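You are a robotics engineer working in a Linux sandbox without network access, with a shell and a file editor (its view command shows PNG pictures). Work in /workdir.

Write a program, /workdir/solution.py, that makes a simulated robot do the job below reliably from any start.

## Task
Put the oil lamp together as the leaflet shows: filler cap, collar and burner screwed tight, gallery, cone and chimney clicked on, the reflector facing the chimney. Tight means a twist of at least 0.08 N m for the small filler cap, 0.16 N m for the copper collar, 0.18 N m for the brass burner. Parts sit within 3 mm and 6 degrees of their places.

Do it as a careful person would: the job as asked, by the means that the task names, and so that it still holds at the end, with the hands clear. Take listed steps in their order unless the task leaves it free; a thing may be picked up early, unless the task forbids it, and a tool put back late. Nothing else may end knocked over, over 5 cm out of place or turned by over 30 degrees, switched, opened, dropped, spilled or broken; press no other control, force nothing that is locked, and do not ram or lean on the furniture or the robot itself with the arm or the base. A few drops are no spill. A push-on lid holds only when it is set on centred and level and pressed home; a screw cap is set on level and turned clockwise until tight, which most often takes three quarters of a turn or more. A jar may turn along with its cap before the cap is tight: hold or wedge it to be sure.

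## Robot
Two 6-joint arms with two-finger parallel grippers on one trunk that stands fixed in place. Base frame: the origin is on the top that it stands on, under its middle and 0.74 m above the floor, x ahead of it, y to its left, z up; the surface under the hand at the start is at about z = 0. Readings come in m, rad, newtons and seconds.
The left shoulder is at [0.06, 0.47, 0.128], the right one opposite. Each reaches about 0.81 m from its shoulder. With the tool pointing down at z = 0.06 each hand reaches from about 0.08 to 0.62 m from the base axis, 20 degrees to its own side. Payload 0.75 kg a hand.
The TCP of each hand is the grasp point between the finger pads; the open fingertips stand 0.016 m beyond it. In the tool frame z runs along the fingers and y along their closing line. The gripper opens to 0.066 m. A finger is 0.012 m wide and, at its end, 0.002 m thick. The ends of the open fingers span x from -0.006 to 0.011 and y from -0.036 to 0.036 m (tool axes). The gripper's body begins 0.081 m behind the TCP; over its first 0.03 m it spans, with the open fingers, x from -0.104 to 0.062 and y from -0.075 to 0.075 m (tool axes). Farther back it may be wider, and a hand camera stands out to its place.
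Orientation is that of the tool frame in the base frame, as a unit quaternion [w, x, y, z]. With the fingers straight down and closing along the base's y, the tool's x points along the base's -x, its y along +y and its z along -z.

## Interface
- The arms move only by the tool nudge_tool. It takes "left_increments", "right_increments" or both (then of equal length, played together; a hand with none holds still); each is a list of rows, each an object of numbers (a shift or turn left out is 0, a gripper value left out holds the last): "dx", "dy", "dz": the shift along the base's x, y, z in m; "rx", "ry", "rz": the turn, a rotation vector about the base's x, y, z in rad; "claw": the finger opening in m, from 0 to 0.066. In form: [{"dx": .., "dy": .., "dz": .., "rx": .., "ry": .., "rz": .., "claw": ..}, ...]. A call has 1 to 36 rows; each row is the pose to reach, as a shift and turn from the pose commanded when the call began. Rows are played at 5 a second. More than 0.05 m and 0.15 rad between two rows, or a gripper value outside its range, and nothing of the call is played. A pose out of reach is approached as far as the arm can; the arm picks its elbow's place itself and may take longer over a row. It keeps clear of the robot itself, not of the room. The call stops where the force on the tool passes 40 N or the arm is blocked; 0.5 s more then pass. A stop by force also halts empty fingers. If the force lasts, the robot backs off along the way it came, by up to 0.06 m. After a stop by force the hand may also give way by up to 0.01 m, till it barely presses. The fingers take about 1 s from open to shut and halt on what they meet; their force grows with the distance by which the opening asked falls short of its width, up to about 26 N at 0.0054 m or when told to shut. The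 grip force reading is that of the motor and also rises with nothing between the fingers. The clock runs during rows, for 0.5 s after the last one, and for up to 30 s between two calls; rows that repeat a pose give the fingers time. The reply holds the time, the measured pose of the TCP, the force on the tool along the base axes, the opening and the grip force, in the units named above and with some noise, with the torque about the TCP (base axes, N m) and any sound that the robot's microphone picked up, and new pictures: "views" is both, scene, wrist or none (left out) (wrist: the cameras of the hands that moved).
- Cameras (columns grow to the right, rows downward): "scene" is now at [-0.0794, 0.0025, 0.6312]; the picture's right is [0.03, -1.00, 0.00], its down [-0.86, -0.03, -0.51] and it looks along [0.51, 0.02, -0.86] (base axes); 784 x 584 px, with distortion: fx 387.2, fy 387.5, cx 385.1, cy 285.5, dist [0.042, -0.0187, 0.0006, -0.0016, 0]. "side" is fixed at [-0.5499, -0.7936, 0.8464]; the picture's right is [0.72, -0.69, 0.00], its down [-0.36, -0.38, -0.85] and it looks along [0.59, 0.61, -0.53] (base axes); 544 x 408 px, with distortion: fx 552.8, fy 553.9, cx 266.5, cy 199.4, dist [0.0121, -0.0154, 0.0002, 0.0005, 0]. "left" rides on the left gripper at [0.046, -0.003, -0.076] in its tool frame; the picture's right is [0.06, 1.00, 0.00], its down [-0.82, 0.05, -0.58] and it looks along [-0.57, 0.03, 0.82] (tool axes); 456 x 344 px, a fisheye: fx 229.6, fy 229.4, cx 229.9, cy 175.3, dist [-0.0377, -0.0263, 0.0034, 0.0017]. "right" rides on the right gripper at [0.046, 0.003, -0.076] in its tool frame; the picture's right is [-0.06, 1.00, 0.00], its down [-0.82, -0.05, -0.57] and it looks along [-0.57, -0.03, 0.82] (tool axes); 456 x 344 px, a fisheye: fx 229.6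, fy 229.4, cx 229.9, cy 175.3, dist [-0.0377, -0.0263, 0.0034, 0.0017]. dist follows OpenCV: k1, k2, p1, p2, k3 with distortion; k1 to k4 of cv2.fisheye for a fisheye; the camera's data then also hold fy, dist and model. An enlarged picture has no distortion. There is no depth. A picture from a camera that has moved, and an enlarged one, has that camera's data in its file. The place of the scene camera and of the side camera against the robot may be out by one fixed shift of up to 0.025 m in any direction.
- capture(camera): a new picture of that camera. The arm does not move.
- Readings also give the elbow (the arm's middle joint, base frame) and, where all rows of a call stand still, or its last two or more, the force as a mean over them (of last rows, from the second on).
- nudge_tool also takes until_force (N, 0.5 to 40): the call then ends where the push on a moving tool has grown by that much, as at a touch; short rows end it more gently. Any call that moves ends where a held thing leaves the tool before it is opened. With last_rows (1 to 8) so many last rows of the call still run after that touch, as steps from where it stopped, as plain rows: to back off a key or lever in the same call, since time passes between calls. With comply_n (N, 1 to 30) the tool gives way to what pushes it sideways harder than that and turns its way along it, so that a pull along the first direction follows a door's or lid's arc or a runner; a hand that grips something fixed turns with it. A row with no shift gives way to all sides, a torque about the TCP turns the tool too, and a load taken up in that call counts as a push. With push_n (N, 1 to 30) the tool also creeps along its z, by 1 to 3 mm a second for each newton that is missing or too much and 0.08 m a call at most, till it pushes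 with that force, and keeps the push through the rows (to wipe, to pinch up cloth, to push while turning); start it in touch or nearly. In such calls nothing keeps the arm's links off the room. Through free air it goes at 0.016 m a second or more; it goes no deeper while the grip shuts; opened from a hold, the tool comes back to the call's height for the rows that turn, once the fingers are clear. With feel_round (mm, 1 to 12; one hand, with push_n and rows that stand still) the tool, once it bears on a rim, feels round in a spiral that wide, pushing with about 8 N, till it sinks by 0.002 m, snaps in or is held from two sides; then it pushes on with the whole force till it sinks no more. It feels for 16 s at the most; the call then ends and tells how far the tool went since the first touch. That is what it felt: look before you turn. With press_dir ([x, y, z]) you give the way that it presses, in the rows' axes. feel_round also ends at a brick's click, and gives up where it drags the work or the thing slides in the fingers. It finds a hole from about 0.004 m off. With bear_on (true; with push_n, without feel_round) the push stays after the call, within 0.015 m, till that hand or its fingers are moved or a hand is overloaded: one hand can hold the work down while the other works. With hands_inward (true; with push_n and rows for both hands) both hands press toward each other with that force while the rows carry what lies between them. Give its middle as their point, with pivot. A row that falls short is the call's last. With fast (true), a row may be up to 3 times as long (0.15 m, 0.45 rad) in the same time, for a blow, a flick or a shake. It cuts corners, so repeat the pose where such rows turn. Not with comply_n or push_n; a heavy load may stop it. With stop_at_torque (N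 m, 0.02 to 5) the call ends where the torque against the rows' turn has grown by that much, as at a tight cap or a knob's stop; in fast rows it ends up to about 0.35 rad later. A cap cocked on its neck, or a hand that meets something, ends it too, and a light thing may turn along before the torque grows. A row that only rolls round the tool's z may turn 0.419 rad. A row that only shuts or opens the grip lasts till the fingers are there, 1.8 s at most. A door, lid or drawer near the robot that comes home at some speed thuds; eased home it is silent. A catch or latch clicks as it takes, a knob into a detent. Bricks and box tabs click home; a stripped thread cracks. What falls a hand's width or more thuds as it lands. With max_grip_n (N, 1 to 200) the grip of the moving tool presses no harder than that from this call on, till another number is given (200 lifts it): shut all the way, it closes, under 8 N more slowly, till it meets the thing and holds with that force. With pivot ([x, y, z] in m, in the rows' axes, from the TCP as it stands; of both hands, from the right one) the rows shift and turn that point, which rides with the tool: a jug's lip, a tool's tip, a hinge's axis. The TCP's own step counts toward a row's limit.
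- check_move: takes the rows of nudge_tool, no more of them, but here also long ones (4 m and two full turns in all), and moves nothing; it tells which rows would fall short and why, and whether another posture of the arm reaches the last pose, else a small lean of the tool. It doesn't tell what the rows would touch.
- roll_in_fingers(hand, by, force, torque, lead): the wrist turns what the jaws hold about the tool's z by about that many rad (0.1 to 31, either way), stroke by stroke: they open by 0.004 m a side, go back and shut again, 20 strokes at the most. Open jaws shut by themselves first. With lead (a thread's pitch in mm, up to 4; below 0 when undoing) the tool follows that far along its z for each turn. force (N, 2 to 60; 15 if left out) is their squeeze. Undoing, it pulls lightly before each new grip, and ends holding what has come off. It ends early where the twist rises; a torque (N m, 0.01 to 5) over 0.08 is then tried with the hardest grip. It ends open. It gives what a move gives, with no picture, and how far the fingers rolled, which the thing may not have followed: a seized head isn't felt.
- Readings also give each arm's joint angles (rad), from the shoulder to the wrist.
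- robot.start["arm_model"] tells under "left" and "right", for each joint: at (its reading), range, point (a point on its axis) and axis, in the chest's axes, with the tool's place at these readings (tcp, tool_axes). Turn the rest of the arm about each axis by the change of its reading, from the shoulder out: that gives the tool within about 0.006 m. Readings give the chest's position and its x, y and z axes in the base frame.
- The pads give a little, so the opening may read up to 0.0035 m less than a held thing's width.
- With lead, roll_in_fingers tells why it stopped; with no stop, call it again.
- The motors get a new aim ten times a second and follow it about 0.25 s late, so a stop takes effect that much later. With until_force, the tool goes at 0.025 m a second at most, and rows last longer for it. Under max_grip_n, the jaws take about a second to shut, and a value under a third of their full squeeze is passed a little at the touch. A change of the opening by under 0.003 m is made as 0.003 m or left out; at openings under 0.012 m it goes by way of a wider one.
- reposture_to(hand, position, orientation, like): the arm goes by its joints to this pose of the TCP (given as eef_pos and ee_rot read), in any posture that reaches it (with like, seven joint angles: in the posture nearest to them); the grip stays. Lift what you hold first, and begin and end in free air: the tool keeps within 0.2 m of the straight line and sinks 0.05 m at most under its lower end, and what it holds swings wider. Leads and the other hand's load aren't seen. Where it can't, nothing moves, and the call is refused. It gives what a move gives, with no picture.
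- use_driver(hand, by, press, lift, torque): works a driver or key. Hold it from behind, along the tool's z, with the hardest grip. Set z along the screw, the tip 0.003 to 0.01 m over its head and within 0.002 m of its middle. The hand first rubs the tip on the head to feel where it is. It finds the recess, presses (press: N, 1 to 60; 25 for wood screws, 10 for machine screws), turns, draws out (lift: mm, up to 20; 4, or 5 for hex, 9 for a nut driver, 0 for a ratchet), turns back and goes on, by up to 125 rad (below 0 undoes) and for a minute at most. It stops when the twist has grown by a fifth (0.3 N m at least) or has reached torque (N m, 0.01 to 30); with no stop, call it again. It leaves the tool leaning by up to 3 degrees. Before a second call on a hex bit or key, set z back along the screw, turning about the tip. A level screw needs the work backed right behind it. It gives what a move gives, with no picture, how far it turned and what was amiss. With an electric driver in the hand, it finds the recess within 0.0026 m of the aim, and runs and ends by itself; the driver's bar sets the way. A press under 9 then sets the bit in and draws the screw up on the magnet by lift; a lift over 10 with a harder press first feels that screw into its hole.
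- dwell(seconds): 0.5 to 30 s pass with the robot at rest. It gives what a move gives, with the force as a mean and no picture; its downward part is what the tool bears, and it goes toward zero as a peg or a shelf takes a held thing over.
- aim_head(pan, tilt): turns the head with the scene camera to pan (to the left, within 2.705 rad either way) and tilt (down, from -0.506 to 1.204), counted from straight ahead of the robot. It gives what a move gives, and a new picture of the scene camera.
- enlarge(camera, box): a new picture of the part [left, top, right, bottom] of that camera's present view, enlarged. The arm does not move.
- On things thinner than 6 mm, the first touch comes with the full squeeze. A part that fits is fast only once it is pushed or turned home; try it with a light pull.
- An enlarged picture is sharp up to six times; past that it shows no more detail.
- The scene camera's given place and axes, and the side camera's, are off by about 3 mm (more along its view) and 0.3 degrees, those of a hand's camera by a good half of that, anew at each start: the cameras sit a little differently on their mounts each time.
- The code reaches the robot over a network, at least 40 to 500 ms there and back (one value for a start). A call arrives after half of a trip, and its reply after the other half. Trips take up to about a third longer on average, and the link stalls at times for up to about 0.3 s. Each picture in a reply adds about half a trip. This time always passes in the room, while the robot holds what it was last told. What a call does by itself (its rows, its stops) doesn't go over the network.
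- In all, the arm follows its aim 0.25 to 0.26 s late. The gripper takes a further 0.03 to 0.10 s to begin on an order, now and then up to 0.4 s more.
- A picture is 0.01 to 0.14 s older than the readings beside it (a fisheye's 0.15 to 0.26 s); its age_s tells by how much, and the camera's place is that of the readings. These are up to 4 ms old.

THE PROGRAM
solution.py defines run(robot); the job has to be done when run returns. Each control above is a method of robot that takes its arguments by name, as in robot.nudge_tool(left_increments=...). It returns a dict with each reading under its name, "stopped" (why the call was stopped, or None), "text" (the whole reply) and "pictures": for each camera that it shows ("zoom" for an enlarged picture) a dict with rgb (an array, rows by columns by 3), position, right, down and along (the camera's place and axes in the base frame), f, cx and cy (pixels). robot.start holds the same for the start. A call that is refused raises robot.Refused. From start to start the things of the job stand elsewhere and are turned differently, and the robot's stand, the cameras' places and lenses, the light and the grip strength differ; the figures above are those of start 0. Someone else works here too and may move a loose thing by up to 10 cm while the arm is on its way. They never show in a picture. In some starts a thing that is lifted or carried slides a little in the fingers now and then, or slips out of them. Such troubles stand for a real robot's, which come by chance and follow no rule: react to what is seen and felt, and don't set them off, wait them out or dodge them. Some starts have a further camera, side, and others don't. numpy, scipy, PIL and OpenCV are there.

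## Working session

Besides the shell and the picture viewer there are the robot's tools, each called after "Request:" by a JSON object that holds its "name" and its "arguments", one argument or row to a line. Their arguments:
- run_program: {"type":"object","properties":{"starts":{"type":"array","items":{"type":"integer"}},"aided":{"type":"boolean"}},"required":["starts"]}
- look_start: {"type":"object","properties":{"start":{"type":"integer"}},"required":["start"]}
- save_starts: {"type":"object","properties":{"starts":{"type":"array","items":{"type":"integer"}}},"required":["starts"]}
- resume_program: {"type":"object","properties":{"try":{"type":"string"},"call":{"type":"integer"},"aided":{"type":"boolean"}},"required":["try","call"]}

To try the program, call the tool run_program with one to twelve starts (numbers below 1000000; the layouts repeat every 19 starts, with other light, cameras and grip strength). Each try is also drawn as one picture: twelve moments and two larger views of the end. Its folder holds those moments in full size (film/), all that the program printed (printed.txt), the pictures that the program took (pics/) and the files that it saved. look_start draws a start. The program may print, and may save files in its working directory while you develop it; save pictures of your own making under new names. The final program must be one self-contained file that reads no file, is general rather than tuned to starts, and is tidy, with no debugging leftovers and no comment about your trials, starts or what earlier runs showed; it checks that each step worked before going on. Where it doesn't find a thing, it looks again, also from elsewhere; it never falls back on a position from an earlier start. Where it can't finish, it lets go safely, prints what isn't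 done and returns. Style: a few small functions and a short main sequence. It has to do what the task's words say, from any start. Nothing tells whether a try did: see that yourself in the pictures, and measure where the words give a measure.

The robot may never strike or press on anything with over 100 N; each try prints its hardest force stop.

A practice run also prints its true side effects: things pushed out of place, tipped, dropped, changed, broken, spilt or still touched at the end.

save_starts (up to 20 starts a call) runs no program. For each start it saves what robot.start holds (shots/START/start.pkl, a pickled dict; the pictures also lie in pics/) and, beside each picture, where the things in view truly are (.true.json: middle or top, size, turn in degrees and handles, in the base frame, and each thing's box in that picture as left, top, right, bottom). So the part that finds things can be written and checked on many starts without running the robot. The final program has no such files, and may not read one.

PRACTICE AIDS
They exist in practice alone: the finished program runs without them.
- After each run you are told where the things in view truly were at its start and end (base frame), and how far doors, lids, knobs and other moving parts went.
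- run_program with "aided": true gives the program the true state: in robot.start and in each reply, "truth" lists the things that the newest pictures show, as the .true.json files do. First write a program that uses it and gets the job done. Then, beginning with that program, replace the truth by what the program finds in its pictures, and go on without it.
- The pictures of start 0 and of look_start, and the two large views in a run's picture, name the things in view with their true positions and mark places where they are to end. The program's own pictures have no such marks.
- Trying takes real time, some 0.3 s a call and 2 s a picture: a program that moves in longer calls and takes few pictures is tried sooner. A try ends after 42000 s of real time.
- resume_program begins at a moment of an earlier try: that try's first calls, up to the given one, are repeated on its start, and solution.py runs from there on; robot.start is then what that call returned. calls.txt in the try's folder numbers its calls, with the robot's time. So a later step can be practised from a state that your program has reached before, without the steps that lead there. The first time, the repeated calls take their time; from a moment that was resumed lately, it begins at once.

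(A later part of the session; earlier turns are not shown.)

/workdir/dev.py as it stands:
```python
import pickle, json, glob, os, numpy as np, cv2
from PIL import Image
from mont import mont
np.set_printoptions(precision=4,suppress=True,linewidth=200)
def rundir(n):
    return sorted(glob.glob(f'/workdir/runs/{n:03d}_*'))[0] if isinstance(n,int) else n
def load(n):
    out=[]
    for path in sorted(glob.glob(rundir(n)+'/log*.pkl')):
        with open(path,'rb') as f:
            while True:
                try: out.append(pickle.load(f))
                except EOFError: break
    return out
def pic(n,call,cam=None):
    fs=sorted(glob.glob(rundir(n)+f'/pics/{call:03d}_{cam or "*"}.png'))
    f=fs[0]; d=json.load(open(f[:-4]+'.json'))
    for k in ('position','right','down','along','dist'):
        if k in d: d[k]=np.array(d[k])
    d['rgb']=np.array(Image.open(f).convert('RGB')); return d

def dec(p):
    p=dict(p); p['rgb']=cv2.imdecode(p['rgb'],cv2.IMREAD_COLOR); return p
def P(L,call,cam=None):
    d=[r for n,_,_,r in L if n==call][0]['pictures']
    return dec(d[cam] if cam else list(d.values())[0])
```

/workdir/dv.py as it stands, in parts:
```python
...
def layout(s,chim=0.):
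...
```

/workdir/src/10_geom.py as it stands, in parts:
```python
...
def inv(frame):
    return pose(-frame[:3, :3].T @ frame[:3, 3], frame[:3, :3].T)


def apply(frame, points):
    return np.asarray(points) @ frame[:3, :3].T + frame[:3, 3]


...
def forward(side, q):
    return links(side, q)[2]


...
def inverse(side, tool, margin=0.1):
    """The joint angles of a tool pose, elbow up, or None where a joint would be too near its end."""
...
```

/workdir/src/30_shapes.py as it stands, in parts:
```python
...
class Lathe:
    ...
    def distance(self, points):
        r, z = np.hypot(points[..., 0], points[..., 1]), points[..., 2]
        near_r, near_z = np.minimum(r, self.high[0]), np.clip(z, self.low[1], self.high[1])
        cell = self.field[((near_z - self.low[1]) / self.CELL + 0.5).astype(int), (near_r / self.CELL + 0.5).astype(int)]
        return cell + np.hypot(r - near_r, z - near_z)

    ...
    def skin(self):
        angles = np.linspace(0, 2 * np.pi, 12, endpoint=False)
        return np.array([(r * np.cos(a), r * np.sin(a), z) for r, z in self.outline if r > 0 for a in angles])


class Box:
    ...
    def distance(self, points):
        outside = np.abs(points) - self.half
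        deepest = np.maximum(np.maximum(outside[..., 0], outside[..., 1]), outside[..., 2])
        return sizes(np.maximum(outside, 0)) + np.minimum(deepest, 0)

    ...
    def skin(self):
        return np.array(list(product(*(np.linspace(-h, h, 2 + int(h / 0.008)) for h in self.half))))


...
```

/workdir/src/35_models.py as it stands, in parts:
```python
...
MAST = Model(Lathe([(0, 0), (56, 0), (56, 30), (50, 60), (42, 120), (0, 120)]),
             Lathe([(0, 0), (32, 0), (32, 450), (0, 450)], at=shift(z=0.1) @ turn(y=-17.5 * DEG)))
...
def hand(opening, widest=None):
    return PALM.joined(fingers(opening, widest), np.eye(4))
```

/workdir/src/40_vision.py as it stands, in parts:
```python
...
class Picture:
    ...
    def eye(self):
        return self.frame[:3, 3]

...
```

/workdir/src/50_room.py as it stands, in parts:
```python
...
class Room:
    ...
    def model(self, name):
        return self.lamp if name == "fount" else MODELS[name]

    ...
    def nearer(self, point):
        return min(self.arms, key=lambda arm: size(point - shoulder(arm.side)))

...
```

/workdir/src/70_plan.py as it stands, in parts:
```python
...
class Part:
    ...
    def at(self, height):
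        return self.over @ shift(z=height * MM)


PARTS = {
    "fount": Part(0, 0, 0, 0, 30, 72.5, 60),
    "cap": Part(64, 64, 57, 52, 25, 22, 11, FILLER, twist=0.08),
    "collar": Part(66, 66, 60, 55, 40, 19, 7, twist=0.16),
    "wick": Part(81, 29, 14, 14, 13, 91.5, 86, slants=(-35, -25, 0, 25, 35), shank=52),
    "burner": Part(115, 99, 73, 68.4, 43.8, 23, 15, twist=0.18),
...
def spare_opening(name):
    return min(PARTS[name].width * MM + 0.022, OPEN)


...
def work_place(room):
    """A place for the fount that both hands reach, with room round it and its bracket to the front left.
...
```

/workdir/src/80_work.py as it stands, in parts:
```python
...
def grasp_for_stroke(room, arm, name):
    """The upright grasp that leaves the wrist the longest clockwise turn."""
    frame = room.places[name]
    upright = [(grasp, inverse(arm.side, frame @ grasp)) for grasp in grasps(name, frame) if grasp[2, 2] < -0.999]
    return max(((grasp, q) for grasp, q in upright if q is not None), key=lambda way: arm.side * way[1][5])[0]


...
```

```bash
cd /workdir && cat src/30_shapes.py src/35_models.py; cat t24.py
```

```text
# ---------------------------------------------------------------- shapes (sizes in mm)

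class Lathe:
    """A body of revolution. Its outline runs up the outside; sharp lists the corners that show as lines."""
    CELL, BORDER = 0.25 * MM, 0.03

    def __init__(self, outline, sharp=(), at=np.eye(4)):
        self.outline, self.sharp, self.frame = np.array(outline, float) * MM, sharp, at
        self.low = np.array([0, self.outline[:, 1].min() - self.BORDER])
        self.high = self.outline.max(0) + self.BORDER

    @cached_property
    def field(self):
        solid = np.zeros(((self.high - self.low) / self.CELL + 2).astype(int)[::-1], np.uint8)
        cv2.fillPoly(solid, [np.round((self.outline - self.low) / self.CELL).astype(np.int32)], 1)
        return (cv2.distanceTransform(1 - solid, cv2.DIST_L2, 5) - cv2.distanceTransform(solid, cv2.DIST_L2, 5)
                + solid) * self.CELL

    def distance(self, points):
        r, z = np.hypot(points[..., 0], points[..., 1]), points[..., 2]
        near_r, near_z = np.minimum(r, self.high[0]), np.clip(z, self.low[1], self.high[1])
        cell = self.field[((near_z - self.low[1]) / self.CELL + 0.5).astype(int), (near_r / self.CELL + 0.5).astype(int)]
        return cell + np.hypot(r - near_r, z - near_z)

    def edges(self, eye):
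        """Points on the lines and outlines that face the eye, their tangents, and which of them show."""
        steps = np.diff(self.outline, axis=0)
        lengths = np.linalg.norm(steps, axis=1)
        normals = np.stack([steps[:, 1], -steps[:, 0]], 1) / lengths[:, None]
        found = []
        for i, (r, z) in enumerate(self.outline[1:-1], 1):
            angles = np.linspace(0, 2 * np.pi, 120 if r > 0.045 else 64 if r > 0.0145 else 40, endpoint=False)
            c, s = np.cos(angles), np.sin(angles)
            a, b = (n[0] * (eye[0] * c + eye[1] * s - r) + n[1] * (eye[2] - z) > 0 for n in normals[i - 1:i + 1])
            shows = a | b if i in self.sharp else a != b
            found.append((np.stack([r * c, r * s, z + 0 * c], 1), np.stack([-s, c, 0 * c], 1), shows))
        for start, step, length, normal in zip(self.outline, steps, lengths, normals):
            if step[1] > 1.5 * MM:
                count = 2 if length < 0.0055 else 5 if length < 0.0165 else 10
                r, z = (start + np.linspace(0, 1, 2 * count + 1)[1::2, None] * step).T
                cosine = (start[0] - normal[1] * (eye[2] - start[1]) / normal[0]) / (np.hypot(*eye[:2]) + 1e-9)
                for way in (1, -1):
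                    angle = np.arctan2(eye[1], eye[0]) + way * np.arccos(np.clip(cosine, -1, 1))
                    c, s = np.cos(angle), np.sin(angle)
                    tangent = np.tile([step[0] * c, step[0] * s, step[1]] / length, (count, 1))
                    found.append((np.stack([r * c, r * s, z], 1), tangent, np.full(count, abs(cosine) < 1)))
        return [np.concatenate(column) for column in zip(*found)]

    def skin(self):
        angles = np.linspace(0, 2 * np.pi, 12, endpoint=False)
        return np.array([(r * np.cos(a), r * np.sin(a), z) for r, z in self.outline if r > 0 for a in angles])


class Box:
    """A block. One of no height is only a drawn rectangle."""

    def __init__(self, xs, ys, zs, at=np.eye(4)):
        low, high = np.array([xs, ys, zs], float).T * MM
        self.frame, self.half = at @ pose((low + high) / 2), (high - low) / 2

    def distance(self, points):
        outside = np.abs(points) - self.half
        deepest = np.maximum(np.maximum(outside[..., 0], outside[..., 1]), outside[..., 2])
        return sizes(np.maximum(outside, 0)) + np.minimum(deepest, 0)

    def edges(self, eye):
        points, tangents = [], []
        for axis in np.flatnonzero(self.half):
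            count = 3 if self.half[axis] < 0.0035 else 6 if self.half[axis] < 0.025 else 20
            for corner in product((-1.0, 1.0), repeat=2):
                signs = np.insert(np.tile(corner, (count, 1)), axis, np.linspace(-1, 1, 2 * count + 1)[1::2], 1)
                if self.half[2] > 0 or signs[0, 2] > 0:
                    points.append(signs * self.half)
                    tangents.append(np.tile(np.eye(3)[axis], (count, 1)))
        points = np.concatenate(points)
        return points, np.concatenate(tangents), np.ones(len(points), bool)

    def skin(self):
        return np.array(list(product(*(np.linspace(-h, h, 2 + int(h / 0.008)) for h in self.half))))


class Finger:
    """A wedge in the tool's frame that widens and thickens away from its tip."""
    TIP, frame = 0.016, np.eye(4)

    def __init__(self, way, opening, widest):
        self.way, self.inner, self.outer = way, opening / 2, widest / 2 + 0.002

    def section(self, z):
        """Half of its width, and the place of its outer face."""
        back = np.clip((self.TIP - z) / 0.061, 0, 1)
        return 0.006 + 0.025 * back, self.outer + 0.028 * back

    def distance(self, points):
        x, y, z = np.abs(points[..., 0]), self.way * points[..., 1], points[..., 2]
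        half, outer = self.section(z)
        return np.max([x - half, self.inner - y, y - outer, z - self.TIP, -0.07 - z], 0)

    def skin(self):
        heights = np.array([16, 9, 0, -10, -21, -33, -45, -58, -70]) * MM
        return np.array([(share * half, self.way * y, z) for z, half, outer in zip(heights, *self.section(heights))
                         for share in (-1, -0.5, 0, 0.5, 1) for y in (self.inner, outer)])


class Model:
    """Shapes that move as one, each with its frame."""

    def __init__(self, *shapes):
        self.pieces = [(shape.frame, shape) for shape in shapes]

    def joined(self, other, frame):
        both = Model()
        both.pieces = self.pieces + [(frame @ inner, shape) for inner, shape in other.pieces]
        return both

    @cached_property
    def skin(self):
        return np.concatenate([apply(frame, shape.skin()) for frame, shape in self.pieces])

    @cached_property
    def ball(self):
        middle = (self.skin.min(0) + self.skin.max(0)) / 2
        return middle, np.linalg.norm(self.skin - middle, axis=1).max()

    def distance(self, points, within=0.04):
        """How far points in the model's frame lie from it; farther off than within, it may tell too little."""
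        middle, radius = self.ball
        result = sizes(points - middle) - radius
        near = result < within
        if near.any():
            points = points[near]
            result[near] = np.min([shape.distance(apply(inv(frame), points)) for frame, shape in self.pieces], 0)
        return result

    def edges(self, eye):
        found = []
        for frame, shape in self.pieces:
            points, tangents, shows = shape.edges(apply(inv(frame), eye))
            found.append((apply(frame, points), tangents @ frame[:3, :3].T, shows))
        return [np.concatenate(column) for column in zip(*found)]


# ---------------------------------------------------------------- the things

FILLER = shift(-0.0504, -0.0141)
MODELS = {
    "fount": Model(
        Lathe([(0, 0.6), (69, 0.6), (69, 4.7), (66.2, 6.9), (66.2, 38), (62.3, 46.9), (15, 53), (15, 66), (11, 66),
               (11, 10), (0, 10)], {2, 5, 7, 8}),
        Lathe([(0, 48), (8, 48), (8, 64), (5.9, 64), (5.9, 49), (0, 49)], {2, 3}, FILLER),
        Box((-13, 13), (62, 78.1), (8.1, 45.7)), Box((-8.7, 8.7), (69.7, 75.3), (45.7, 45.7))),
    "cap": Model(Lathe([(0, 13), (8.4, 13), (8.4, 0), (12.2, 0), (12.5, 1.2), (12.5, 19), (11.1, 20.4), (0, 20.4)], {2, 3, 6})),
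    "collar": Model(Lathe([(8.5, 20), (8.5, 11.2), (15.5, 11.2), (15.5, 0), (19.7, 0), (20, 1.4), (20, 12.3), (19.1, 13.3),
                           (13, 13.3), (13, 25.2), (12.2, 26), (8.5, 26), (8.5, 20)], {1, 3, 4, 7, 8, 10, 11})),
    "wick": Model(Lathe([(0, 0), (5, 0), (5, 52), (6.6, 52), (7.9, 54), (7.9, 67), (11, 67), (11, 69), (6.5, 69),
                         (6.5, 94), (5, 95.5), (5, 101), (0, 101)], {3, 7, 8, 11})),
    "burner": Model(
        Lathe([(7.15, 20), (7.15, 14.6), (13.4, 14.6), (13.4, 0), (16.6, 0), (21.9, 5.7), (21.9, 23), (21.2, 24), (10.9, 24),
               (10.9, 33), (10, 34), (7.15, 34), (7.15, 20)], {1, 3, 4, 5, 7, 8, 10, 11}),
        Lathe([(0, 22), (1.2, 22), (1.2, 32.2), (5.9, 32.2), (5.9, 34.2), (0, 34.2)], {3, 4},
              shift(z=0.016) @ turn(y=np.pi / 2))),
    "gallery": Model(Lathe([(11.5, 1), (11.5, 0), (28, 0), (28, 2.5), (29.5, 9.5), (26.9, 9.5), (26.9, 2.5), (11.5, 2.5),
                            (11.5, 1)], {1, 2, 4, 5, 7})),
    "cone": Model(Lathe([(0, 0), (16, 0), (16, 19.5), (14.4, 25), (10.3, 29), (7, 31), (6.4, 31), (6.4, 1), (0, 1)],
                        {6})),
    "chimney": Model(Lathe([(0, 0), (24.6, 0), (25, 8), (25.5, 16), (28.2, 24), (31.1, 32), (34.3, 40), (36, 48),
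                            (36.9, 56), (35.8, 66), (33.1, 78), (28.3, 92), (23.5, 108), (20.1, 128), (19.8, 150),
                            (17.5, 150), (17.5, 140), (0, 140)], {1, 14, 15})),
    "reflector": Model(
        Box((-7.9, 7.9), (-1.8, 1.8), (0, 110)),
        Lathe([(0, 1.1), (18, 2.2), (35, 5.2), (49.9, 9.5), (49.9, 10.3), (0, 3)], {3, 4},
              shift(z=0.1345) @ turn(x=np.pi / 2))),
    "holder": Model(Box((-77.5, 77.5), (-36, 36), (0, 5)), Box((-60.3, -32), (-14, 14), (5, 45)),
                    Box((10.6, 45.2), (-13.4, 13.4), (5, 31))),
    "leaflet": Model(Box((-212, 212), (0, 304), (-3, 0), turn(x=60 * DEG)), Box((-212, 212), (0, 190), (0, 3)),
                     Box((-212, 212), (120, 190), (0, 200))),
}
STEM = Model(Box((-6, 6), (-1, 1), (5, 75)))
IN_HOLDER = {"wick": shift(-0.0462, 0, 0.005), "reflector": shift(0.0279, 0, 0.005) @ turn(x=1.7 * DEG)}


def lying(name, tip, spin=0, prongs=0.0):
    """The frame of a part that is spun about its axis, tipped over and laid on the table, its middle over the origin."""
    model, turned = MODELS[name], turn(y=tip * DEG) @ turn(z=spin * DEG)
    middle = apply(turned, [0, 0, model.ball[0][2]])
    return shift(-middle[0], -middle[1], prongs - apply(turned, model.skin)[:, 2].min()) @ turned


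FALLEN = {name: [lying(name, *angles) for angles in ways] for name, ways in {
    "cap": [(90,), (180,)], "collar": [(90,), (118.5,), (180,)], "gallery": [(180, 0, 3.5 * MM)], "cone": [(90,)],
    "burner": [(90, 59), (90, -59), (135, 45), (135, -45), (180,)], "wick": [(85,), (100,)],
    "reflector": [(95, -90), (90, 90)]}.items()}

MAST = Model(Lathe([(0, 0), (56, 0), (56, 30), (50, 60), (42, 120), (0, 120)]),
             Lathe([(0, 0), (32, 0), (32, 450), (0, 450)], at=shift(z=0.1) @ turn(y=-17.5 * DEG)))
PLINTH = Model(Lathe([(0, 0), (110, 0), (110, 20), (80, 80), (60, 80), (60, 160), (0, 160)]),
               Box((-220, 0), (-55, 55), (0, 75)))
UPPER_LINK = Model(Box((-65, 30), (-45, 45), (-20, 330)))
FORE_LINK = Model(Box((-32, 32), (-40, 40), (-30, 325)))
PALM = Model(Box((-30, 30), (-76, 76), (-95, -70)), Box((36, 60), (-12, 12), (-88, -64)),
             Box((-110, -30), (-32, 32), (-135, -88)), Box((-32, 25), (-36, 36), (-200, -95)))
WHOLE_HAND = PALM.joined(Model(Box((-31, 31), (-64, 64), (-70, 16))), np.eye(4))


def fingers(opening, widest=None):
    """Both fingers, with all that they sweep from this opening to the widest."""
    return Model(*(Finger(way, opening, widest or opening) for way in (1, -1)))


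def hand(opening, widest=None):
    return PALM.joined(fingers(opening, widest), np.eye(4))
from dv import *
import dv,sys,time
dv.note=lambda *a:None
BASE=[layout(s).places for s in range(19)]
def synth(seed):
    rng=np.random.default_rng(seed); room=layout(0)
    def gap(n,f,items): return min([m.distance(apply(inv(p)@f,MODELS[n].skin),1).min() for m,p in items]+[MODELS[n].distance(apply(inv(f)@p,m.skin),1).min() for m,p in items],default=1)
    while 1:
        room.places={}; a=rng.integers(19)
        for n in ['leaflet','fount','holder','chimney','cap','collar','burner','gallery','cone']:
            for _ in range(60):
                s=a if n in('leaflet','fount') else rng.integers(19); b=BASE[s][n]
                xy=(np.array(TR[s][n]['centre'][:2]) if n=='chimney' else b[:2,3])+rng.normal(0,.012 if n=='leaflet' else .025,2)
                f=standing(*xy,heading(b)+rng.normal(0,.08) if n in('leaflet','holder') else rng.uniform(-3.14,3.14))@(LAID_OUT['chimney'][0] if n=='chimney' else np.eye(4))
                r=np.hypot(xy[0]-.06,abs(xy[1])-.47)
                if (n=='leaflet' or .16<r<.56) and gap(n,f,room.things())>.029 and gap(n,f,room.robot_parts([]))>.015: room.places[n]=f; break
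            else: break
        else: break
    room.places.update({p:room.places['holder']@IN_HOLDER[p] for p in IN_HOLDER}); return room,rng
def dry(room,rng):
    eyes=Eyes(room); f0=room.places['fount']; g,h=work_place(room); res=[]; bad=False
    if not (size(change(g,f0)[:2])<.012 and abs(change(g,f0)[5])<10*DEG):
        for r,arm,grasp in ways_to_pick(room,'fount'):
            way=[changed(f0,change(g,f0)*k)@grasp for k in np.linspace(0,1,8)]
            if rate(room,arm,way+[way[-1]@BACK_OFF],'fount',()) is not None: break
        else: res.append('FOUNT-NONE')
    room.places['fount']=g
    gp=min(m.distance(apply(inv(p)@g,room.lamp.skin)).min() for m,p in room.things('fount')+room.robot_parts([]))
    for n in ORDER:
        p=plan(room,n); tag=''; part=PARTS[n]
        if not p:
            try: room.places[n]=way_to_move(room,n)[2]; p=plan(room,n); tag='M'
            except Trouble: tag='NONE%d'%len(ways_to_pick(room,n))
        if p:
            arm,grasp=p; t=room.places[n]@grasp; c=room.clearance(arm,comfort(arm,[t,t@BACK_OFF])[0],(n,),spare_opening(n),table=False).min()
            w=way_to_put(room,arm,n,grasp); tag+=arm.name[0]+'%d'%round(slant_of(grasp)/DEG)+('' if w else 'H')+('(%d)'%(c*1e3) if c<.006 else '')+('R' if n=='reflector' and grasp[2,3]>.12 else '')
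        room.places.pop(n); room.in_holder.discard(n); g=room.places['fount']
        if p and w:
            arm.read=inverse(arm.side,g@part.at(part.top+25)@turn(z=w[1])@grasp); arm.opening=part.width*MM; arm.load=n,inv(grasp)
            try: post_lookouts(room,eyes,arm)
            except Trouble: tag+='-NONEWATCH'
            arm.load=None; arm.take(room.robot.last)
        room.places[n]=g@part.at(part.rest); arm=room.nearer(room.places[n][:3,3])
        if part.push:
            try: pressing_pose(room,arm,n)
            except Trouble: tag+='-NONEPRESS'
        if part.twist:
            q=inverse(arm.side,room.places[n]@grasp_for_stroke(room,arm,n)); qs=np.tile(q,(24,1)); qs[:,5]=np.linspace(-3,3,24)
            c=room.clearance(arm,qs,(n,'fount'),spare_opening(n)).min()
            if c<.015: tag+='-NONESPIN%d'%(c*1e3)
        room.places.pop(n); room.lamp=room.lamp.joined(MODELS[n],part.at(part.seat))
        if part.twist: room.places['fount']=g@turn(z=-rng.uniform(0,9)*DEG)
        res.append(n[:3]+':'+tag)
    return f"{f0[:2,3]}->{g[:2,3]} {h} gap {gp*1e3:.0f} "+' '.join(res)
if __name__=='__main__':
    for seed in range(int(sys.argv[1]),int(sys.argv[2])):
        print(seed,dry(*(synth(seed) if seed>=19 else (layout(seed),np.random.default_rng(0)))),flush=True)
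```

```bash
cd /workdir && cat src/60_survey.py src/65_calib.py
```

```text
# ---------------------------------------------------------------- finding the things

def disc(radius):
    return [(radius * np.cos(a), radius * np.sin(a)) for a in np.linspace(0, 2 * np.pi, 24)]


def rectangle(xs, ys):
    return [(xs[0], ys[0]), (xs[1], ys[0]), (xs[1], ys[1]), (xs[0], ys[1])]


LAID_OUT = {"chimney": [lying("chimney", 100)], "wick": [], "reflector": []}
# colour, outline from above (mm), the height of that outline, and the turns worth trying
LOOKS = {
    "fount": ("red", disc(70), 0.03, [0]),
    "leaflet": ("any", rectangle((-214, 214), (0, 40)), 0.0, range(-150, -29, 3)),
    "holder": ("warm", rectangle((-80, 80), (-38, 38)), 0.008, range(0, 180, 5)),
    "reflector": ("any", [(-92, -9), (-8, -9), (8, -38), (42, -51), (78, -37), (93, 0), (78, 37), (42, 51), (8, 38), (-8, 9),
                          (-92, 9)], 0.006, range(0, 360, 6)),
    "wick": ("any", rectangle((-51, 51), (-8, 8)), 0.008, range(0, 180, 6)),
    "chimney": ("pale", [(-86, -24), (0, -39), (86, -24), (86, 24), (0, 39), (-86, 24)], 0.033, range(0, 180, 6)),
    "gallery": ("warm", disc(30), 0.006, [0]),
    "burner": ("warm", disc(24), 0.014, [0]),
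    "collar": ("warm", disc(21), 0.01, [0]),
    "cone": ("pale", disc(16), 0.015, [0]),
    "cap": ("warm", disc(14), 0.01, [0]),
}
BOTH_WAYS = [*range(-8, 9, 4), *range(172, 189, 4)]
TURNS = {"fount": range(0, 360, 5), "burner": range(0, 360, 6), **dict.fromkeys(("holder", "chimney", "wick", "reflector"), BOTH_WAYS)}
ON_TABLE = np.array([0.03, 0.03, 0.0004, 0.003, 0.003, 0.2])
ROUGHLY_ON_TABLE = np.array([0.03, 0.03, 0.03, 0.003, 0.003, 0.2])
IN_PLACE = np.array([0.001, 0.001, 0.002, 0.01, 0.01, 0.2])
MAP_CELL = 2.5 * MM
MAP = np.stack(np.meshgrid(np.arange(-0.2, 0.85, MAP_CELL), np.arange(-0.7, 0.7, MAP_CELL)), -1)
IN_REACH = np.hypot(MAP[..., 0] - 0.06, np.abs(MAP[..., 1]) - 0.47) < 0.63
AHEAD = (np.abs(MAP[..., 0] - 0.5) < 0.2) & (np.abs(MAP[..., 1]) < 0.3)


def warmth(picture):
    colour = np.log(picture.image + 8)
    return colour[..., 0] - colour[..., 2], colour[..., 0] - colour[..., 1]


def colour_masks(picture):
    """Where the picture is redder than the table, by kinds of colour."""
    over_blue, over_green = warmth(picture)
    values = over_blue[(picture.free > 0) & (picture.image.mean(2) > 45)]
    table = np.median(values[values < np.percentile(values, 5) + 0.18])
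    lift = over_blue - table
    red = (lift > 0.6) & (over_green > 0.75 * over_blue)
    masks = {"any": lift > 0.11, "red": red, "warm": (lift > 0.42) & ~red, "pale": (lift > 0.09) & (lift < 0.42)}
    return {kind: (mask & (picture.free > 0)).astype(np.float32) for kind, mask in masks.items()}


def silhouette(picture, model, frame):
    mask = np.zeros(picture.free.shape, np.uint8)
    for inner, shape in model.pieces:
        rings = picture.project(apply(frame @ inner, shape.skin()))
        slices = [rings[k:k + 24] for k in range(0, len(rings) - 12, 12)] if isinstance(shape, Lathe) else [rings]
        for points in slices:
            cv2.fillConvexPoly(mask, cv2.convexHull(np.clip(points, -3e3, 3e3).round().astype(np.int32)), 1)
    return mask


def likely_places(picture, name, unknown=1, count=3):
    """Frames on the table at which the picture looks most like this thing, the best first."""
    colour, outline, height, turns = LOOKS[name]
    masks = colour_masks(picture)
    spots = picture.project(np.dstack([MAP, np.full(MAP.shape[:2], height)])).astype(np.float32)
    own, clutter = (cv2.remap(masks[kind] * unknown, spots, None, cv2.INTER_LINEAR) for kind in (colour, "any"))
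    scores = []
    half = int(np.linalg.norm(outline, axis=1).max() * MM / MAP_CELL) + 7
    for degrees in turns:
        inside = np.zeros((2 * half + 1,) * 2, np.float32)
        corners = np.array(outline) @ turn(z=degrees * DEG)[:2, :2].T * MM / MAP_CELL + half
        cv2.fillPoly(inside, [corners.round().astype(np.int32)], 1)
        around = cv2.dilate(inside, cv2.getStructuringElement(cv2.MORPH_ELLIPSE, (11, 11))) - inside
        scores.append(cv2.filter2D(own, -1, inside / inside.sum()) - cv2.filter2D(clutter, -1, around / around.sum()))
    best, which, found = np.max(scores, 0) * (AHEAD if name == "leaflet" else IN_REACH), np.argmax(scores, 0), []
    while len(found) < count and best.max() > 0.25:
        cell = np.unravel_index(best.argmax(), best.shape)
        found.append(standing(*MAP[cell], turns[which[cell]] * DEG))
        best[np.linalg.norm(MAP - MAP[cell], axis=2) < (0.07 if name == "fount" else 0.03)] = 0
    return found


def colour_agrees(picture, name, frame):
    """Whether the model covers its own colour. Copper is redder than brass, and so is the reflector's stem."""
    inside = (silhouette(picture, STEM if name == "reflector" else MODELS[name], frame) & picture.free) > 0
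    if not inside.any():
        return False
    over_blue, over_green = (np.median(channel[inside]) for channel in warmth(picture))
    coppery = over_green > 0.45 * over_blue
    return (colour_masks(picture)[LOOKS[name][0]][inside].mean() > 0.4 and (name != "reflector" or over_green > 0.25)
            and (name not in ("cap", "collar", "burner", "gallery") or coppery == (name == "collar")))


class Eyes:
    """The cameras. Pass an arm for that hand's camera, or None for the head's."""

    def __init__(self, room):
        self.room, self.robot = room, room.robot
        self.head = self.robot.start["pictures"]["scene"]
        self.head_frame = camera_frame(self.head)
        self.calibrated = False

    def develop(self, arm, data, error=np.eye(4)):
        """The picture, with the robot blanked out. error moves the camera, and its own hand along with it."""
        if arm:
            bodies = [apply(error @ arm.tool, shape.skin()) for _, shape in fingers(arm.opening).pieces]
            return Picture(data, error @ arm.tool @ arm.mount, bodies)
        parts = self.room.robot_parts([]) + [part for arm in self.room.arms for part in
                                             zip((UPPER_LINK, FORE_LINK, hand(arm.opening)), links(arm.side, arm.q))]
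        bodies = [apply(frame @ inner, shape.skin()) for model, frame in parts for inner, shape in model.pieces]
        return Picture(data, self.head_frame, bodies)

    def overview(self, arm=None):
        camera = arm.name if arm else "scene"
        return self.develop(arm, self.robot.capture(camera=camera)["pictures"][camera])

    def close_up(self, arm, point, radius):
        """An enlarged picture of the ball round this point."""
        lens, frame = (arm.lens, arm.tool @ arm.mount) if arm else (self.head, self.head_frame)
        rim = project(lens, frame, point + radius * np.concatenate([frame[:3, :3].T, -frame[:3, :3].T]))
        whole = np.array(lens["rgb"].shape[1::-1])
        aspect = np.ones(2) if arm else whole / whole[1]
        half = np.minimum(max(np.ptp(rim, axis=0).max() / 2, 40 if arm else 49) * aspect, whole / 2)
        middle = np.clip((rim.min(0) + rim.max(0)) / 2, half, whole - half)
        box = np.r_[middle - half, middle + half].round().astype(int).tolist()
        return self.develop(arm, self.robot.enlarge(camera=arm.name if arm else "scene", box=box)["pictures"]["zoom"])

    def examine(self, arm, name, spot):
        """Look closely at a likely place. Returns the fit of the thing and the picture, or None."""
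        room, model, carried = self.room, self.room.model(name), {}
        if name == "holder":
            carried = {part: IN_HOLDER[part] for part in room.in_holder - room.upset}
        elif name == "fount" and room.set_on:
            carried = {room.set_on: PARTS[room.set_on].at(PARTS[room.set_on].seat)}
        for part, frame in carried.items():
            model = model.joined(MODELS[part], frame)
        doubt = (ON_TABLE if self.calibrated else ROUGHLY_ON_TABLE) * ([1, 1, 8, 5, 5, 1] if arm else 1)
        rests = LAID_OUT.get(name, [np.eye(4)]) + (FALLEN.get(name, []) if name in room.upset else [])
        picture, fits = self.close_up(arm, apply(spot @ rests[0], model.ball[0]), model.ball[1] + 0.02), []
        for rest in rests:
            turns = TURNS.get(name, range(0, 360, 10) if abs(rest[2, 2]) < 0.9 else [0])
            fits.append(best_fit(model, picture, [spot @ turn(z=degrees * DEG) @ rest for degrees in turns], 0.018, doubt,
                                 room.things(name, "leaflet", *carried), 4))
        fit = max(fits, key=lambda each: each.support)
        note("  seen", name, fit.match, colour_agrees(picture, name, fit.frame), fit.frame[:3, 3] * 1e3, heading(fit.frame) / DEG, lean(fit.frame) / DEG, [round(f.support) for f in fits])
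        if len(rests) > 1: keep("seen", [picture], [(model, fit.frame)], [])
        in_robot = any(body.distance(apply(inv(frame) @ fit.frame, model.skin)).min() < -0.02 for body, frame in room.robot_parts([]))
        sure = fit.match > (0.42 if name in ("holder", "chimney", "reflector") else 0.55) and not in_robot
        return (fit, picture) if sure and colour_agrees(picture, name, fit.frame) else None

    def confirm(self, arm, name, guess):
        """The frame in which a part is seen at its place on the lamp or in the holder, or None."""
        model, others = MODELS[name], self.room.things(name, "leaflet")
        picture = self.close_up(arm, apply(guess, model.ball[0]), model.ball[1] + 0.02)
        guesses = [guess @ turn(z=degrees * DEG) for degrees in (TURNS[name] if name == "burner" else [0])]
        fit = best_fit(model, picture, guesses, 0.004, IN_PLACE, others)
        note("in place", name, fit.match, change(fit.frame, guess) * [1e3, 1e3, 1e3, 57, 57, 57])
        keep("confirm", [picture], [(model, fit.frame)], others)
        return fit.frame if fit.match > 0.45 else None

    def find(self, arm, picture, name):
        """The frame of a thing in one camera's view, or None."""
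        room = self.room
        if name in IN_HOLDER:
            socket = room.places["holder"] @ IN_HOLDER[name] if "holder" in room.places else None
            if name not in room.upset:
                return socket
            room.in_holder.discard(name)
            if socket is not None and self.confirm(arm, name, socket) is not None:
                room.in_holder.add(name)
                return socket
        known = sum((silhouette(picture, *thing) for thing in room.things("reflector")), 0 * picture.free)
        for spot in likely_places(picture, name, cv2.dilate(known, np.ones((5, 5))) == 0):
            if name == "leaflet":
                return spot
            if seen := self.examine(arm, name, spot):
                return seen[0].frame
        return None

    def search(self, names, arm=None):
        """Find these things in one camera's view and note their places. Returns those that it does not show."""
        picture, before = self.overview(arm), {name: self.room.places.pop(name, None) for name in names}
        missing = []
        for name in sorted((name for name in LOOKS if name in names), key=lambda name: name in FALLEN and name in self.room.upset):
            frame = self.find(arm, picture, name)
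            if frame is None:
                missing.append(name)
            else:
                self.room.places[name] = frame
        self.room.places.update({name: before[name] for name in missing if before[name] is not None})
        return missing


# ---------------------------------------------------------------- calibration

OFFSET_DOUBT = np.array([1.3, 0.6, 0.7, 1.6, 2.5, 3.5]) * DEG
MOUNT_DOUBT = np.r_[[2 * MM] * 3, [0.25 * DEG] * 3]
HEAD_DOUBT = np.r_[[0.015] * 3, [0.3 * DEG] * 3]
FREE = np.r_[[0.03] * 3, [0.1] * 3]


def viewpoint(arm, target, azimuth, tilt, roll, distance, aside=13 * DEG):
    """The tool pose from which the hand's camera sees the target, clear of the fingers."""
    axes = (turn(z=azimuth) @ turn(y=np.pi - tilt) @ turn(z=roll))[:3, :3]
    return pose(target - axes @ (arm.mount[:3, 3] + distance * np.array([-np.sin(aside), 0, np.cos(aside)])), axes)


def varied_views(room, arm, target, count):
    """Postures, as unlike one another as may be, that look at the target."""
    outward, postures = np.arctan2(*(target - shoulder(arm.side))[1::-1]), []
    for azimuth, tilt, roll, distance in room.random.uniform([-1.9, 0, -2.6, 0.19], [1.9, 0.9, 2.6, 0.3], (500, 4)):
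        q = inverse(arm.side, viewpoint(arm, target, outward + azimuth, tilt, roll, distance), margin=0.15)
        if q is not None and forward(arm.side, q)[2, 3] > 0.13 and abs(q[3]) < 1.1 and len(postures) < 70:
            postures.append(q)
    postures = np.array(postures).reshape(-1, 6)
    postures = postures[room.clearance(arm, postures) > 0.039] if len(postures) else postures
    if len(postures) < count:
        raise Trouble(f"the {arm.name} hand has no place to look from")
    spread = cdist(*[postures * [3, 2, 2, 1.3, 1.3, 0.5]] * 2)
    chosen = [np.argmin(np.abs(postures[:, 3]) + np.abs(postures[:, 5]))]
    while len(chosen) < count:
        chosen.append(spread[chosen].min(0).argmax())
    return postures[chosen[:1] + sorted(chosen[1:], key=lambda k: postures[k, 5])]


class Calibration:
    """Finds the joint offsets and the cameras' true mounts that make all views of the fount agree."""

    def __init__(self, room, eyes):
        self.room, self.eyes, self.sightings = room, eyes, []
        self.mounts, self.head = {arm: arm.mount for arm in room.arms}, eyes.head_frame
        fount = room.places["fount"]
        self.values = np.r_[np.zeros(30), fount[:2, 3], heading(fount)]

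    def add(self, arm, fit, picture):
        noise = np.diag(np.r_[[0.5 * MM] * 3, [0.15 * DEG] * 3] ** 2) if arm else 0
        weight = np.linalg.cholesky(np.linalg.inv(np.linalg.inv(fit.information + np.diag(FREE ** -2)) + noise)).T
        self.sightings.append((arm, arm and arm.read, inv(picture.frame) @ fit.frame, weight))
        self.values = least_squares(self.misses, self.values, x_scale=0.01, loss="soft_l1", f_scale=2.0).x
        for each in self.room.arms:
            each.offsets, each.mount = self.of_arm(self.values, each)
        self.eyes.head_frame = changed(self.head, self.values[24:30])
        self.room.places["fount"] = standing(*self.values[30:])

    def of_arm(self, values, arm):
        own = values[:12] if arm.side > 0 else values[12:24]
        return own[:6], changed(self.mounts[arm], own[6:])

    def misses(self, values):
        misses = [values[:30] / np.r_[OFFSET_DOUBT, MOUNT_DOUBT, OFFSET_DOUBT, MOUNT_DOUBT, HEAD_DOUBT]]
        for arm, read, seen, weight in self.sightings:
            if arm:
                offsets, mount = self.of_arm(values, arm)
                camera = forward(arm.side, read + offsets) @ mount
            else:
                camera = changed(self.head, values[24:30])
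            misses.append(weight @ change(camera @ seen, standing(*values[30:])))
        return np.concatenate(misses)


def sight_fount(room, eyes, arm, first):
    """Fit the fount in the hand's picture; at first it may be far from where it is expected."""
    guess, model = room.places["fount"], room.lamp
    picture = eyes.close_up(arm, apply(guess, [0, 0, 0.035]), 0.125 if first else 0.095)
    start = picture.slide(model, guess, 0.06 if first else 0.025)[0]
    fit = Fit(model, [picture], guess, FREE, room.things("fount", "leaflet"), picture.slide(model, start, 0.01)[0])
    for angle in (0, 0.1, -0.1, 0.2, -0.2):
        if fit.match < 0.85:
            other = Fit(model, [picture], guess, FREE, room.things("fount", "leaflet"),
                        standing(*fit.frame[:2, 3], heading(guess) + angle, fit.frame[2, 3]))
            fit = max(fit, other, key=lambda each: each.match)
    note("fount view", fit.match, change(fit.frame, guess) * [1e3, 1e3, 1e3, 57, 57, 57])
    return (fit, picture) if fit.match > 0.75 else None


def calibrate(room, eyes, name):
    """Look at the fount with all cameras, and learn from that where they and the hands truly are."""
    survey(room, eyes, name)
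    seen = eyes.examine(None, name, room.places[name])
    if not seen:
        raise Trouble("the head's camera does not find the fount")
    calibration = Calibration(room, eyes)
    calibration.add(None, *seen)
    for arm in room.arms:
        views = 0
        for q in varied_views(room, arm, apply(room.places["fount"], [0, 0, 0.04]), 7):
            arm.travel(room.route(arm, q))
            if seen := sight_fount(room, eyes, arm, views == 0):
                calibration.add(arm, *seen)
                views += 1
        room.park(arm)
        if views < 5:
            raise Trouble(f"the {arm.name} hand's camera does not find the fount")
    note("misses", calibration.misses(calibration.values)[30:].reshape(-1, 6).std(1), calibration.values[:30] * 1e3)
    eyes.calibrated = True
    survey(room, eyes, name)
```

```bash
cd /workdir && cat dv.py | head -60 && cat > t25.py <<'E'
from t24 import *
for s in (1,8,9,13,15,18):
    room=layout(s); g,h=work_place(room); room.places['fount']=g
    n='cap'; part=PARTS[n]
    room.places[n]=g@part.at(part.rest); arm=room.nearer(room.places[n][:3,3])
    q=inverse(arm.side,room.places[n]@grasp_for_stroke(room,arm,n)); qs=np.tile(q,(24,1)); qs[:,5]=np.linspace(-3,3,24)
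    print(s,g[:2,3],room.places[n][:3,3],arm.name)
    obs=[(k,room.model(k),f) for k,f in room.places.items() if k not in(n,'fount')]+[('mast',MAST,np.eye(4))]
    for k,m,f in obs:
        d=[[m.distance(apply(inv(f)@forward(arm.side,qq)@inner,sh.skin()),1).min() for inner,sh in hand(spare_opening(n)).pieces] for qq in qs]
        d=np.array(d)
        if d.min()<.02: print('   ',k,d.min(0)*1e3)
E
python t25.py
```

```text
"""dev helpers on top of the final sources"""
from dev import *
import glob as _g
for _f in sorted(_g.glob('/workdir/src/*.py')): exec(compile(open(_f).read(),_f,'exec'))
from exp.base import truth
np.set_printoptions(precision=2,suppress=True,linewidth=200)
def draw(p,items,k=1.,crop=True,others=()):
    im=cv2.resize(p.data['rgb'],None,fx=k,fy=k,interpolation=cv2.INTER_CUBIC); Q=[]
    im=np.ascontiguousarray(im)
    for (m,f),col in zip(items,[(0,255,0),(255,0,255),(0,255,255),(255,255,0)]*4):
        q=(p.project(apply(f,p.lines(m,f,others)[0]))+.5)*k-.5; Q.append(q)
        for x,y in q: cv2.circle(im,(int(round(x*8)),int(round(y*8))),5,col,-1,cv2.LINE_AA,3)
    q=np.concatenate(Q)
    if crop and len(q):
        lo=np.maximum(q.min(0).astype(int)-15,0); hi=q.max(0).astype(int)+15; im=im[lo[1]:hi[1],lo[0]:hi[0]]
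    return im
def fitsize(im,s=330):
    k=s/max(im.shape[:2]); return cv2.resize(im,None,fx=k,fy=k,interpolation=cv2.INTER_AREA if k<1 else cv2.INTER_CUBIC)
def drawfit(p,items,s=330,others=()):
    return fitsize(draw(p,items,min(6,s/max(draw(p,items,1,others=others).shape[:2])),others=others),s)
def dims(make,D,free,obs,reaches,dsig=2.):
    """obs: list of [picture, frame, doubt, others]; refines D (mm) and frames"""
    D=dict(D); D0=dict(D); nf=len(free); G=lambda d:make(type('G',(),d)); g0=[o[1].copy() for o in obs]
    for reach in reaches:
        m=G(D); ms=[G(dict(D,**{n:D[n]+.01})) for n in free]; H=np.zeros((nf+6*len(obs),)*2); g=np.zeros(len(H)); st=[]
        for k,(p,f,doubt,others) in enumerate(obs):
            eye=apply(inv(f),p.eye); allp=m.edges(eye)[0]; pts,tan=p.lines(m,f,others)
            idx=[np.argmin(((allp-q)**2).sum(1)) for q in pts]
            F=Fit.__new__(Fit); F.frame=f; sl,off,con=F.measure(p,pts,tan,reach)
            J=np.zeros((len(pts),len(H))); s=slice(nf+6*k,nf+6*k+6); J[:,s]=sl
            for a,m2 in enumerate(ms):
                e=m2.edges(eye)[0]
                if len(e)==len(allp): J[:,a]=(((e[idx]-pts)@f[:3,:3].T)*sl[:,:3]).sum(1)/.01
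            sg=max(.5,reach/4); w=np.clip((con-.03)/.1,0,1)/(sg**2+off**2)
            H+=J.T@(J*w[:,None]); g+=J.T@(w*off); st.append(np.mean((abs(off)<1.2)&(con>.04)))
            pr=1/np.array(doubt)**2; H[s,s]+=np.diag(pr); g[s]-=pr*change(f,g0[k])
        for a,n in enumerate(free): H[a,a]+=1/dsig**2; g[a]-=(D[n]-D0[n])/dsig**2
        x=np.linalg.solve(H,g)
        for a,n in enumerate(free): D[n]+=x[a]
        for k,o in enumerate(obs): o[1]=changed(o[1],x[nf+6*k:][:6])
    sd=np.sqrt(np.diag(np.linalg.inv(H)))
    print(', '.join(f'{n}={D[n]:.2f}' +(f'({sd[a]:.1f})' if sd[a]>.15 else '') for a,n in enumerate(free))); print('match',np.round(st,2))
    return D,G(D)
OFF={'left':np.array([-1.05,0.04,-0.12,1.05,1.87,-0.65])*DEG,'right':np.array([-1.25,0.32,0.02,1.45,1.54,-5.58])*DEG}
def handpic(L,k,hand):
    r=[r for n,_,_,r in L if n<=k and hand+'_eef_pos' in r][-1]; q=np.array(r[hand+'_joint angles'])[[0,1,3,4,5,6]]; s=1 if hand=='left' else -1
    d=P(L,k); return Picture(d,forward(s,q+OFF[hand])@inv(forward(s,q))@camera_frame(d))
SH=dict(zip((0,2,4,7,14,16),pickle.load(open('/workdir/sh.pkl','rb'))))
def scenepic(s,k):
    L=load(f'/workdir/runs/006_start{s}'); d=P(L,k); T=truth(L[0][3]); T.update(truth(L[3][3]))
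    return Picture(d,pose(-SH[s])@camera_frame(d)),T
def tframe(t): return standing(t['centre'][0],t['centre'][1],t['yaw']*DEG)
def note(*a): print('  .',*[round(float(x),3) if isinstance(x,(float,np.floating)) else x for x in a])
class Replay:
    """stands in for the robot: overview from a log, zooms by upscaling"""
    def __init__(s,L,k):
        s.start=dict(L[0][3]); s.start['pictures']={c:dec(p) for c,p in L[0][3]['pictures'].items()}
        s.last=[r for n,_,_,r in L if n<=k and 'left_eef_pos' in r][-1]; s.pic=P(L,k,'scene')
        s.T={t['name'].split()[-1]:t for r in (L[0][3],L[k][3]) for t in r.get('truth',[]) if not(t['name']=='leaflet' and abs(t['centre'][1])>.5)}
    def capture(s,camera): return {'pictures':{'scene':s.pic}}
1 [0.16 0.04] [0.11 0.06 0.06] left
    mast [22.75 31.3  -2.25 61.77 21.48 21.48]
8 [ 0.17 -0.03] [ 0.12 -0.01  0.06] right
    mast [20.5  29.34 -4.5  59.94 18.73 18.73]
9 [0.15 0.04] [0.11 0.07 0.06] left
    mast [24.   31.9  -3.5  62.36 22.98 22.98]
13 [ 0.16 -0.04] [ 0.11 -0.02  0.06] right
    mast [ 12.5   24.92 -12.5   51.75  10.04  10.04]
15 [0.17 0.03] [0.12 0.05 0.06] left
    mast [27.75 34.99  1.75 67.06 26.98 26.98]
18 [0.21 0.03] [0.16 0.05 0.06] left
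```

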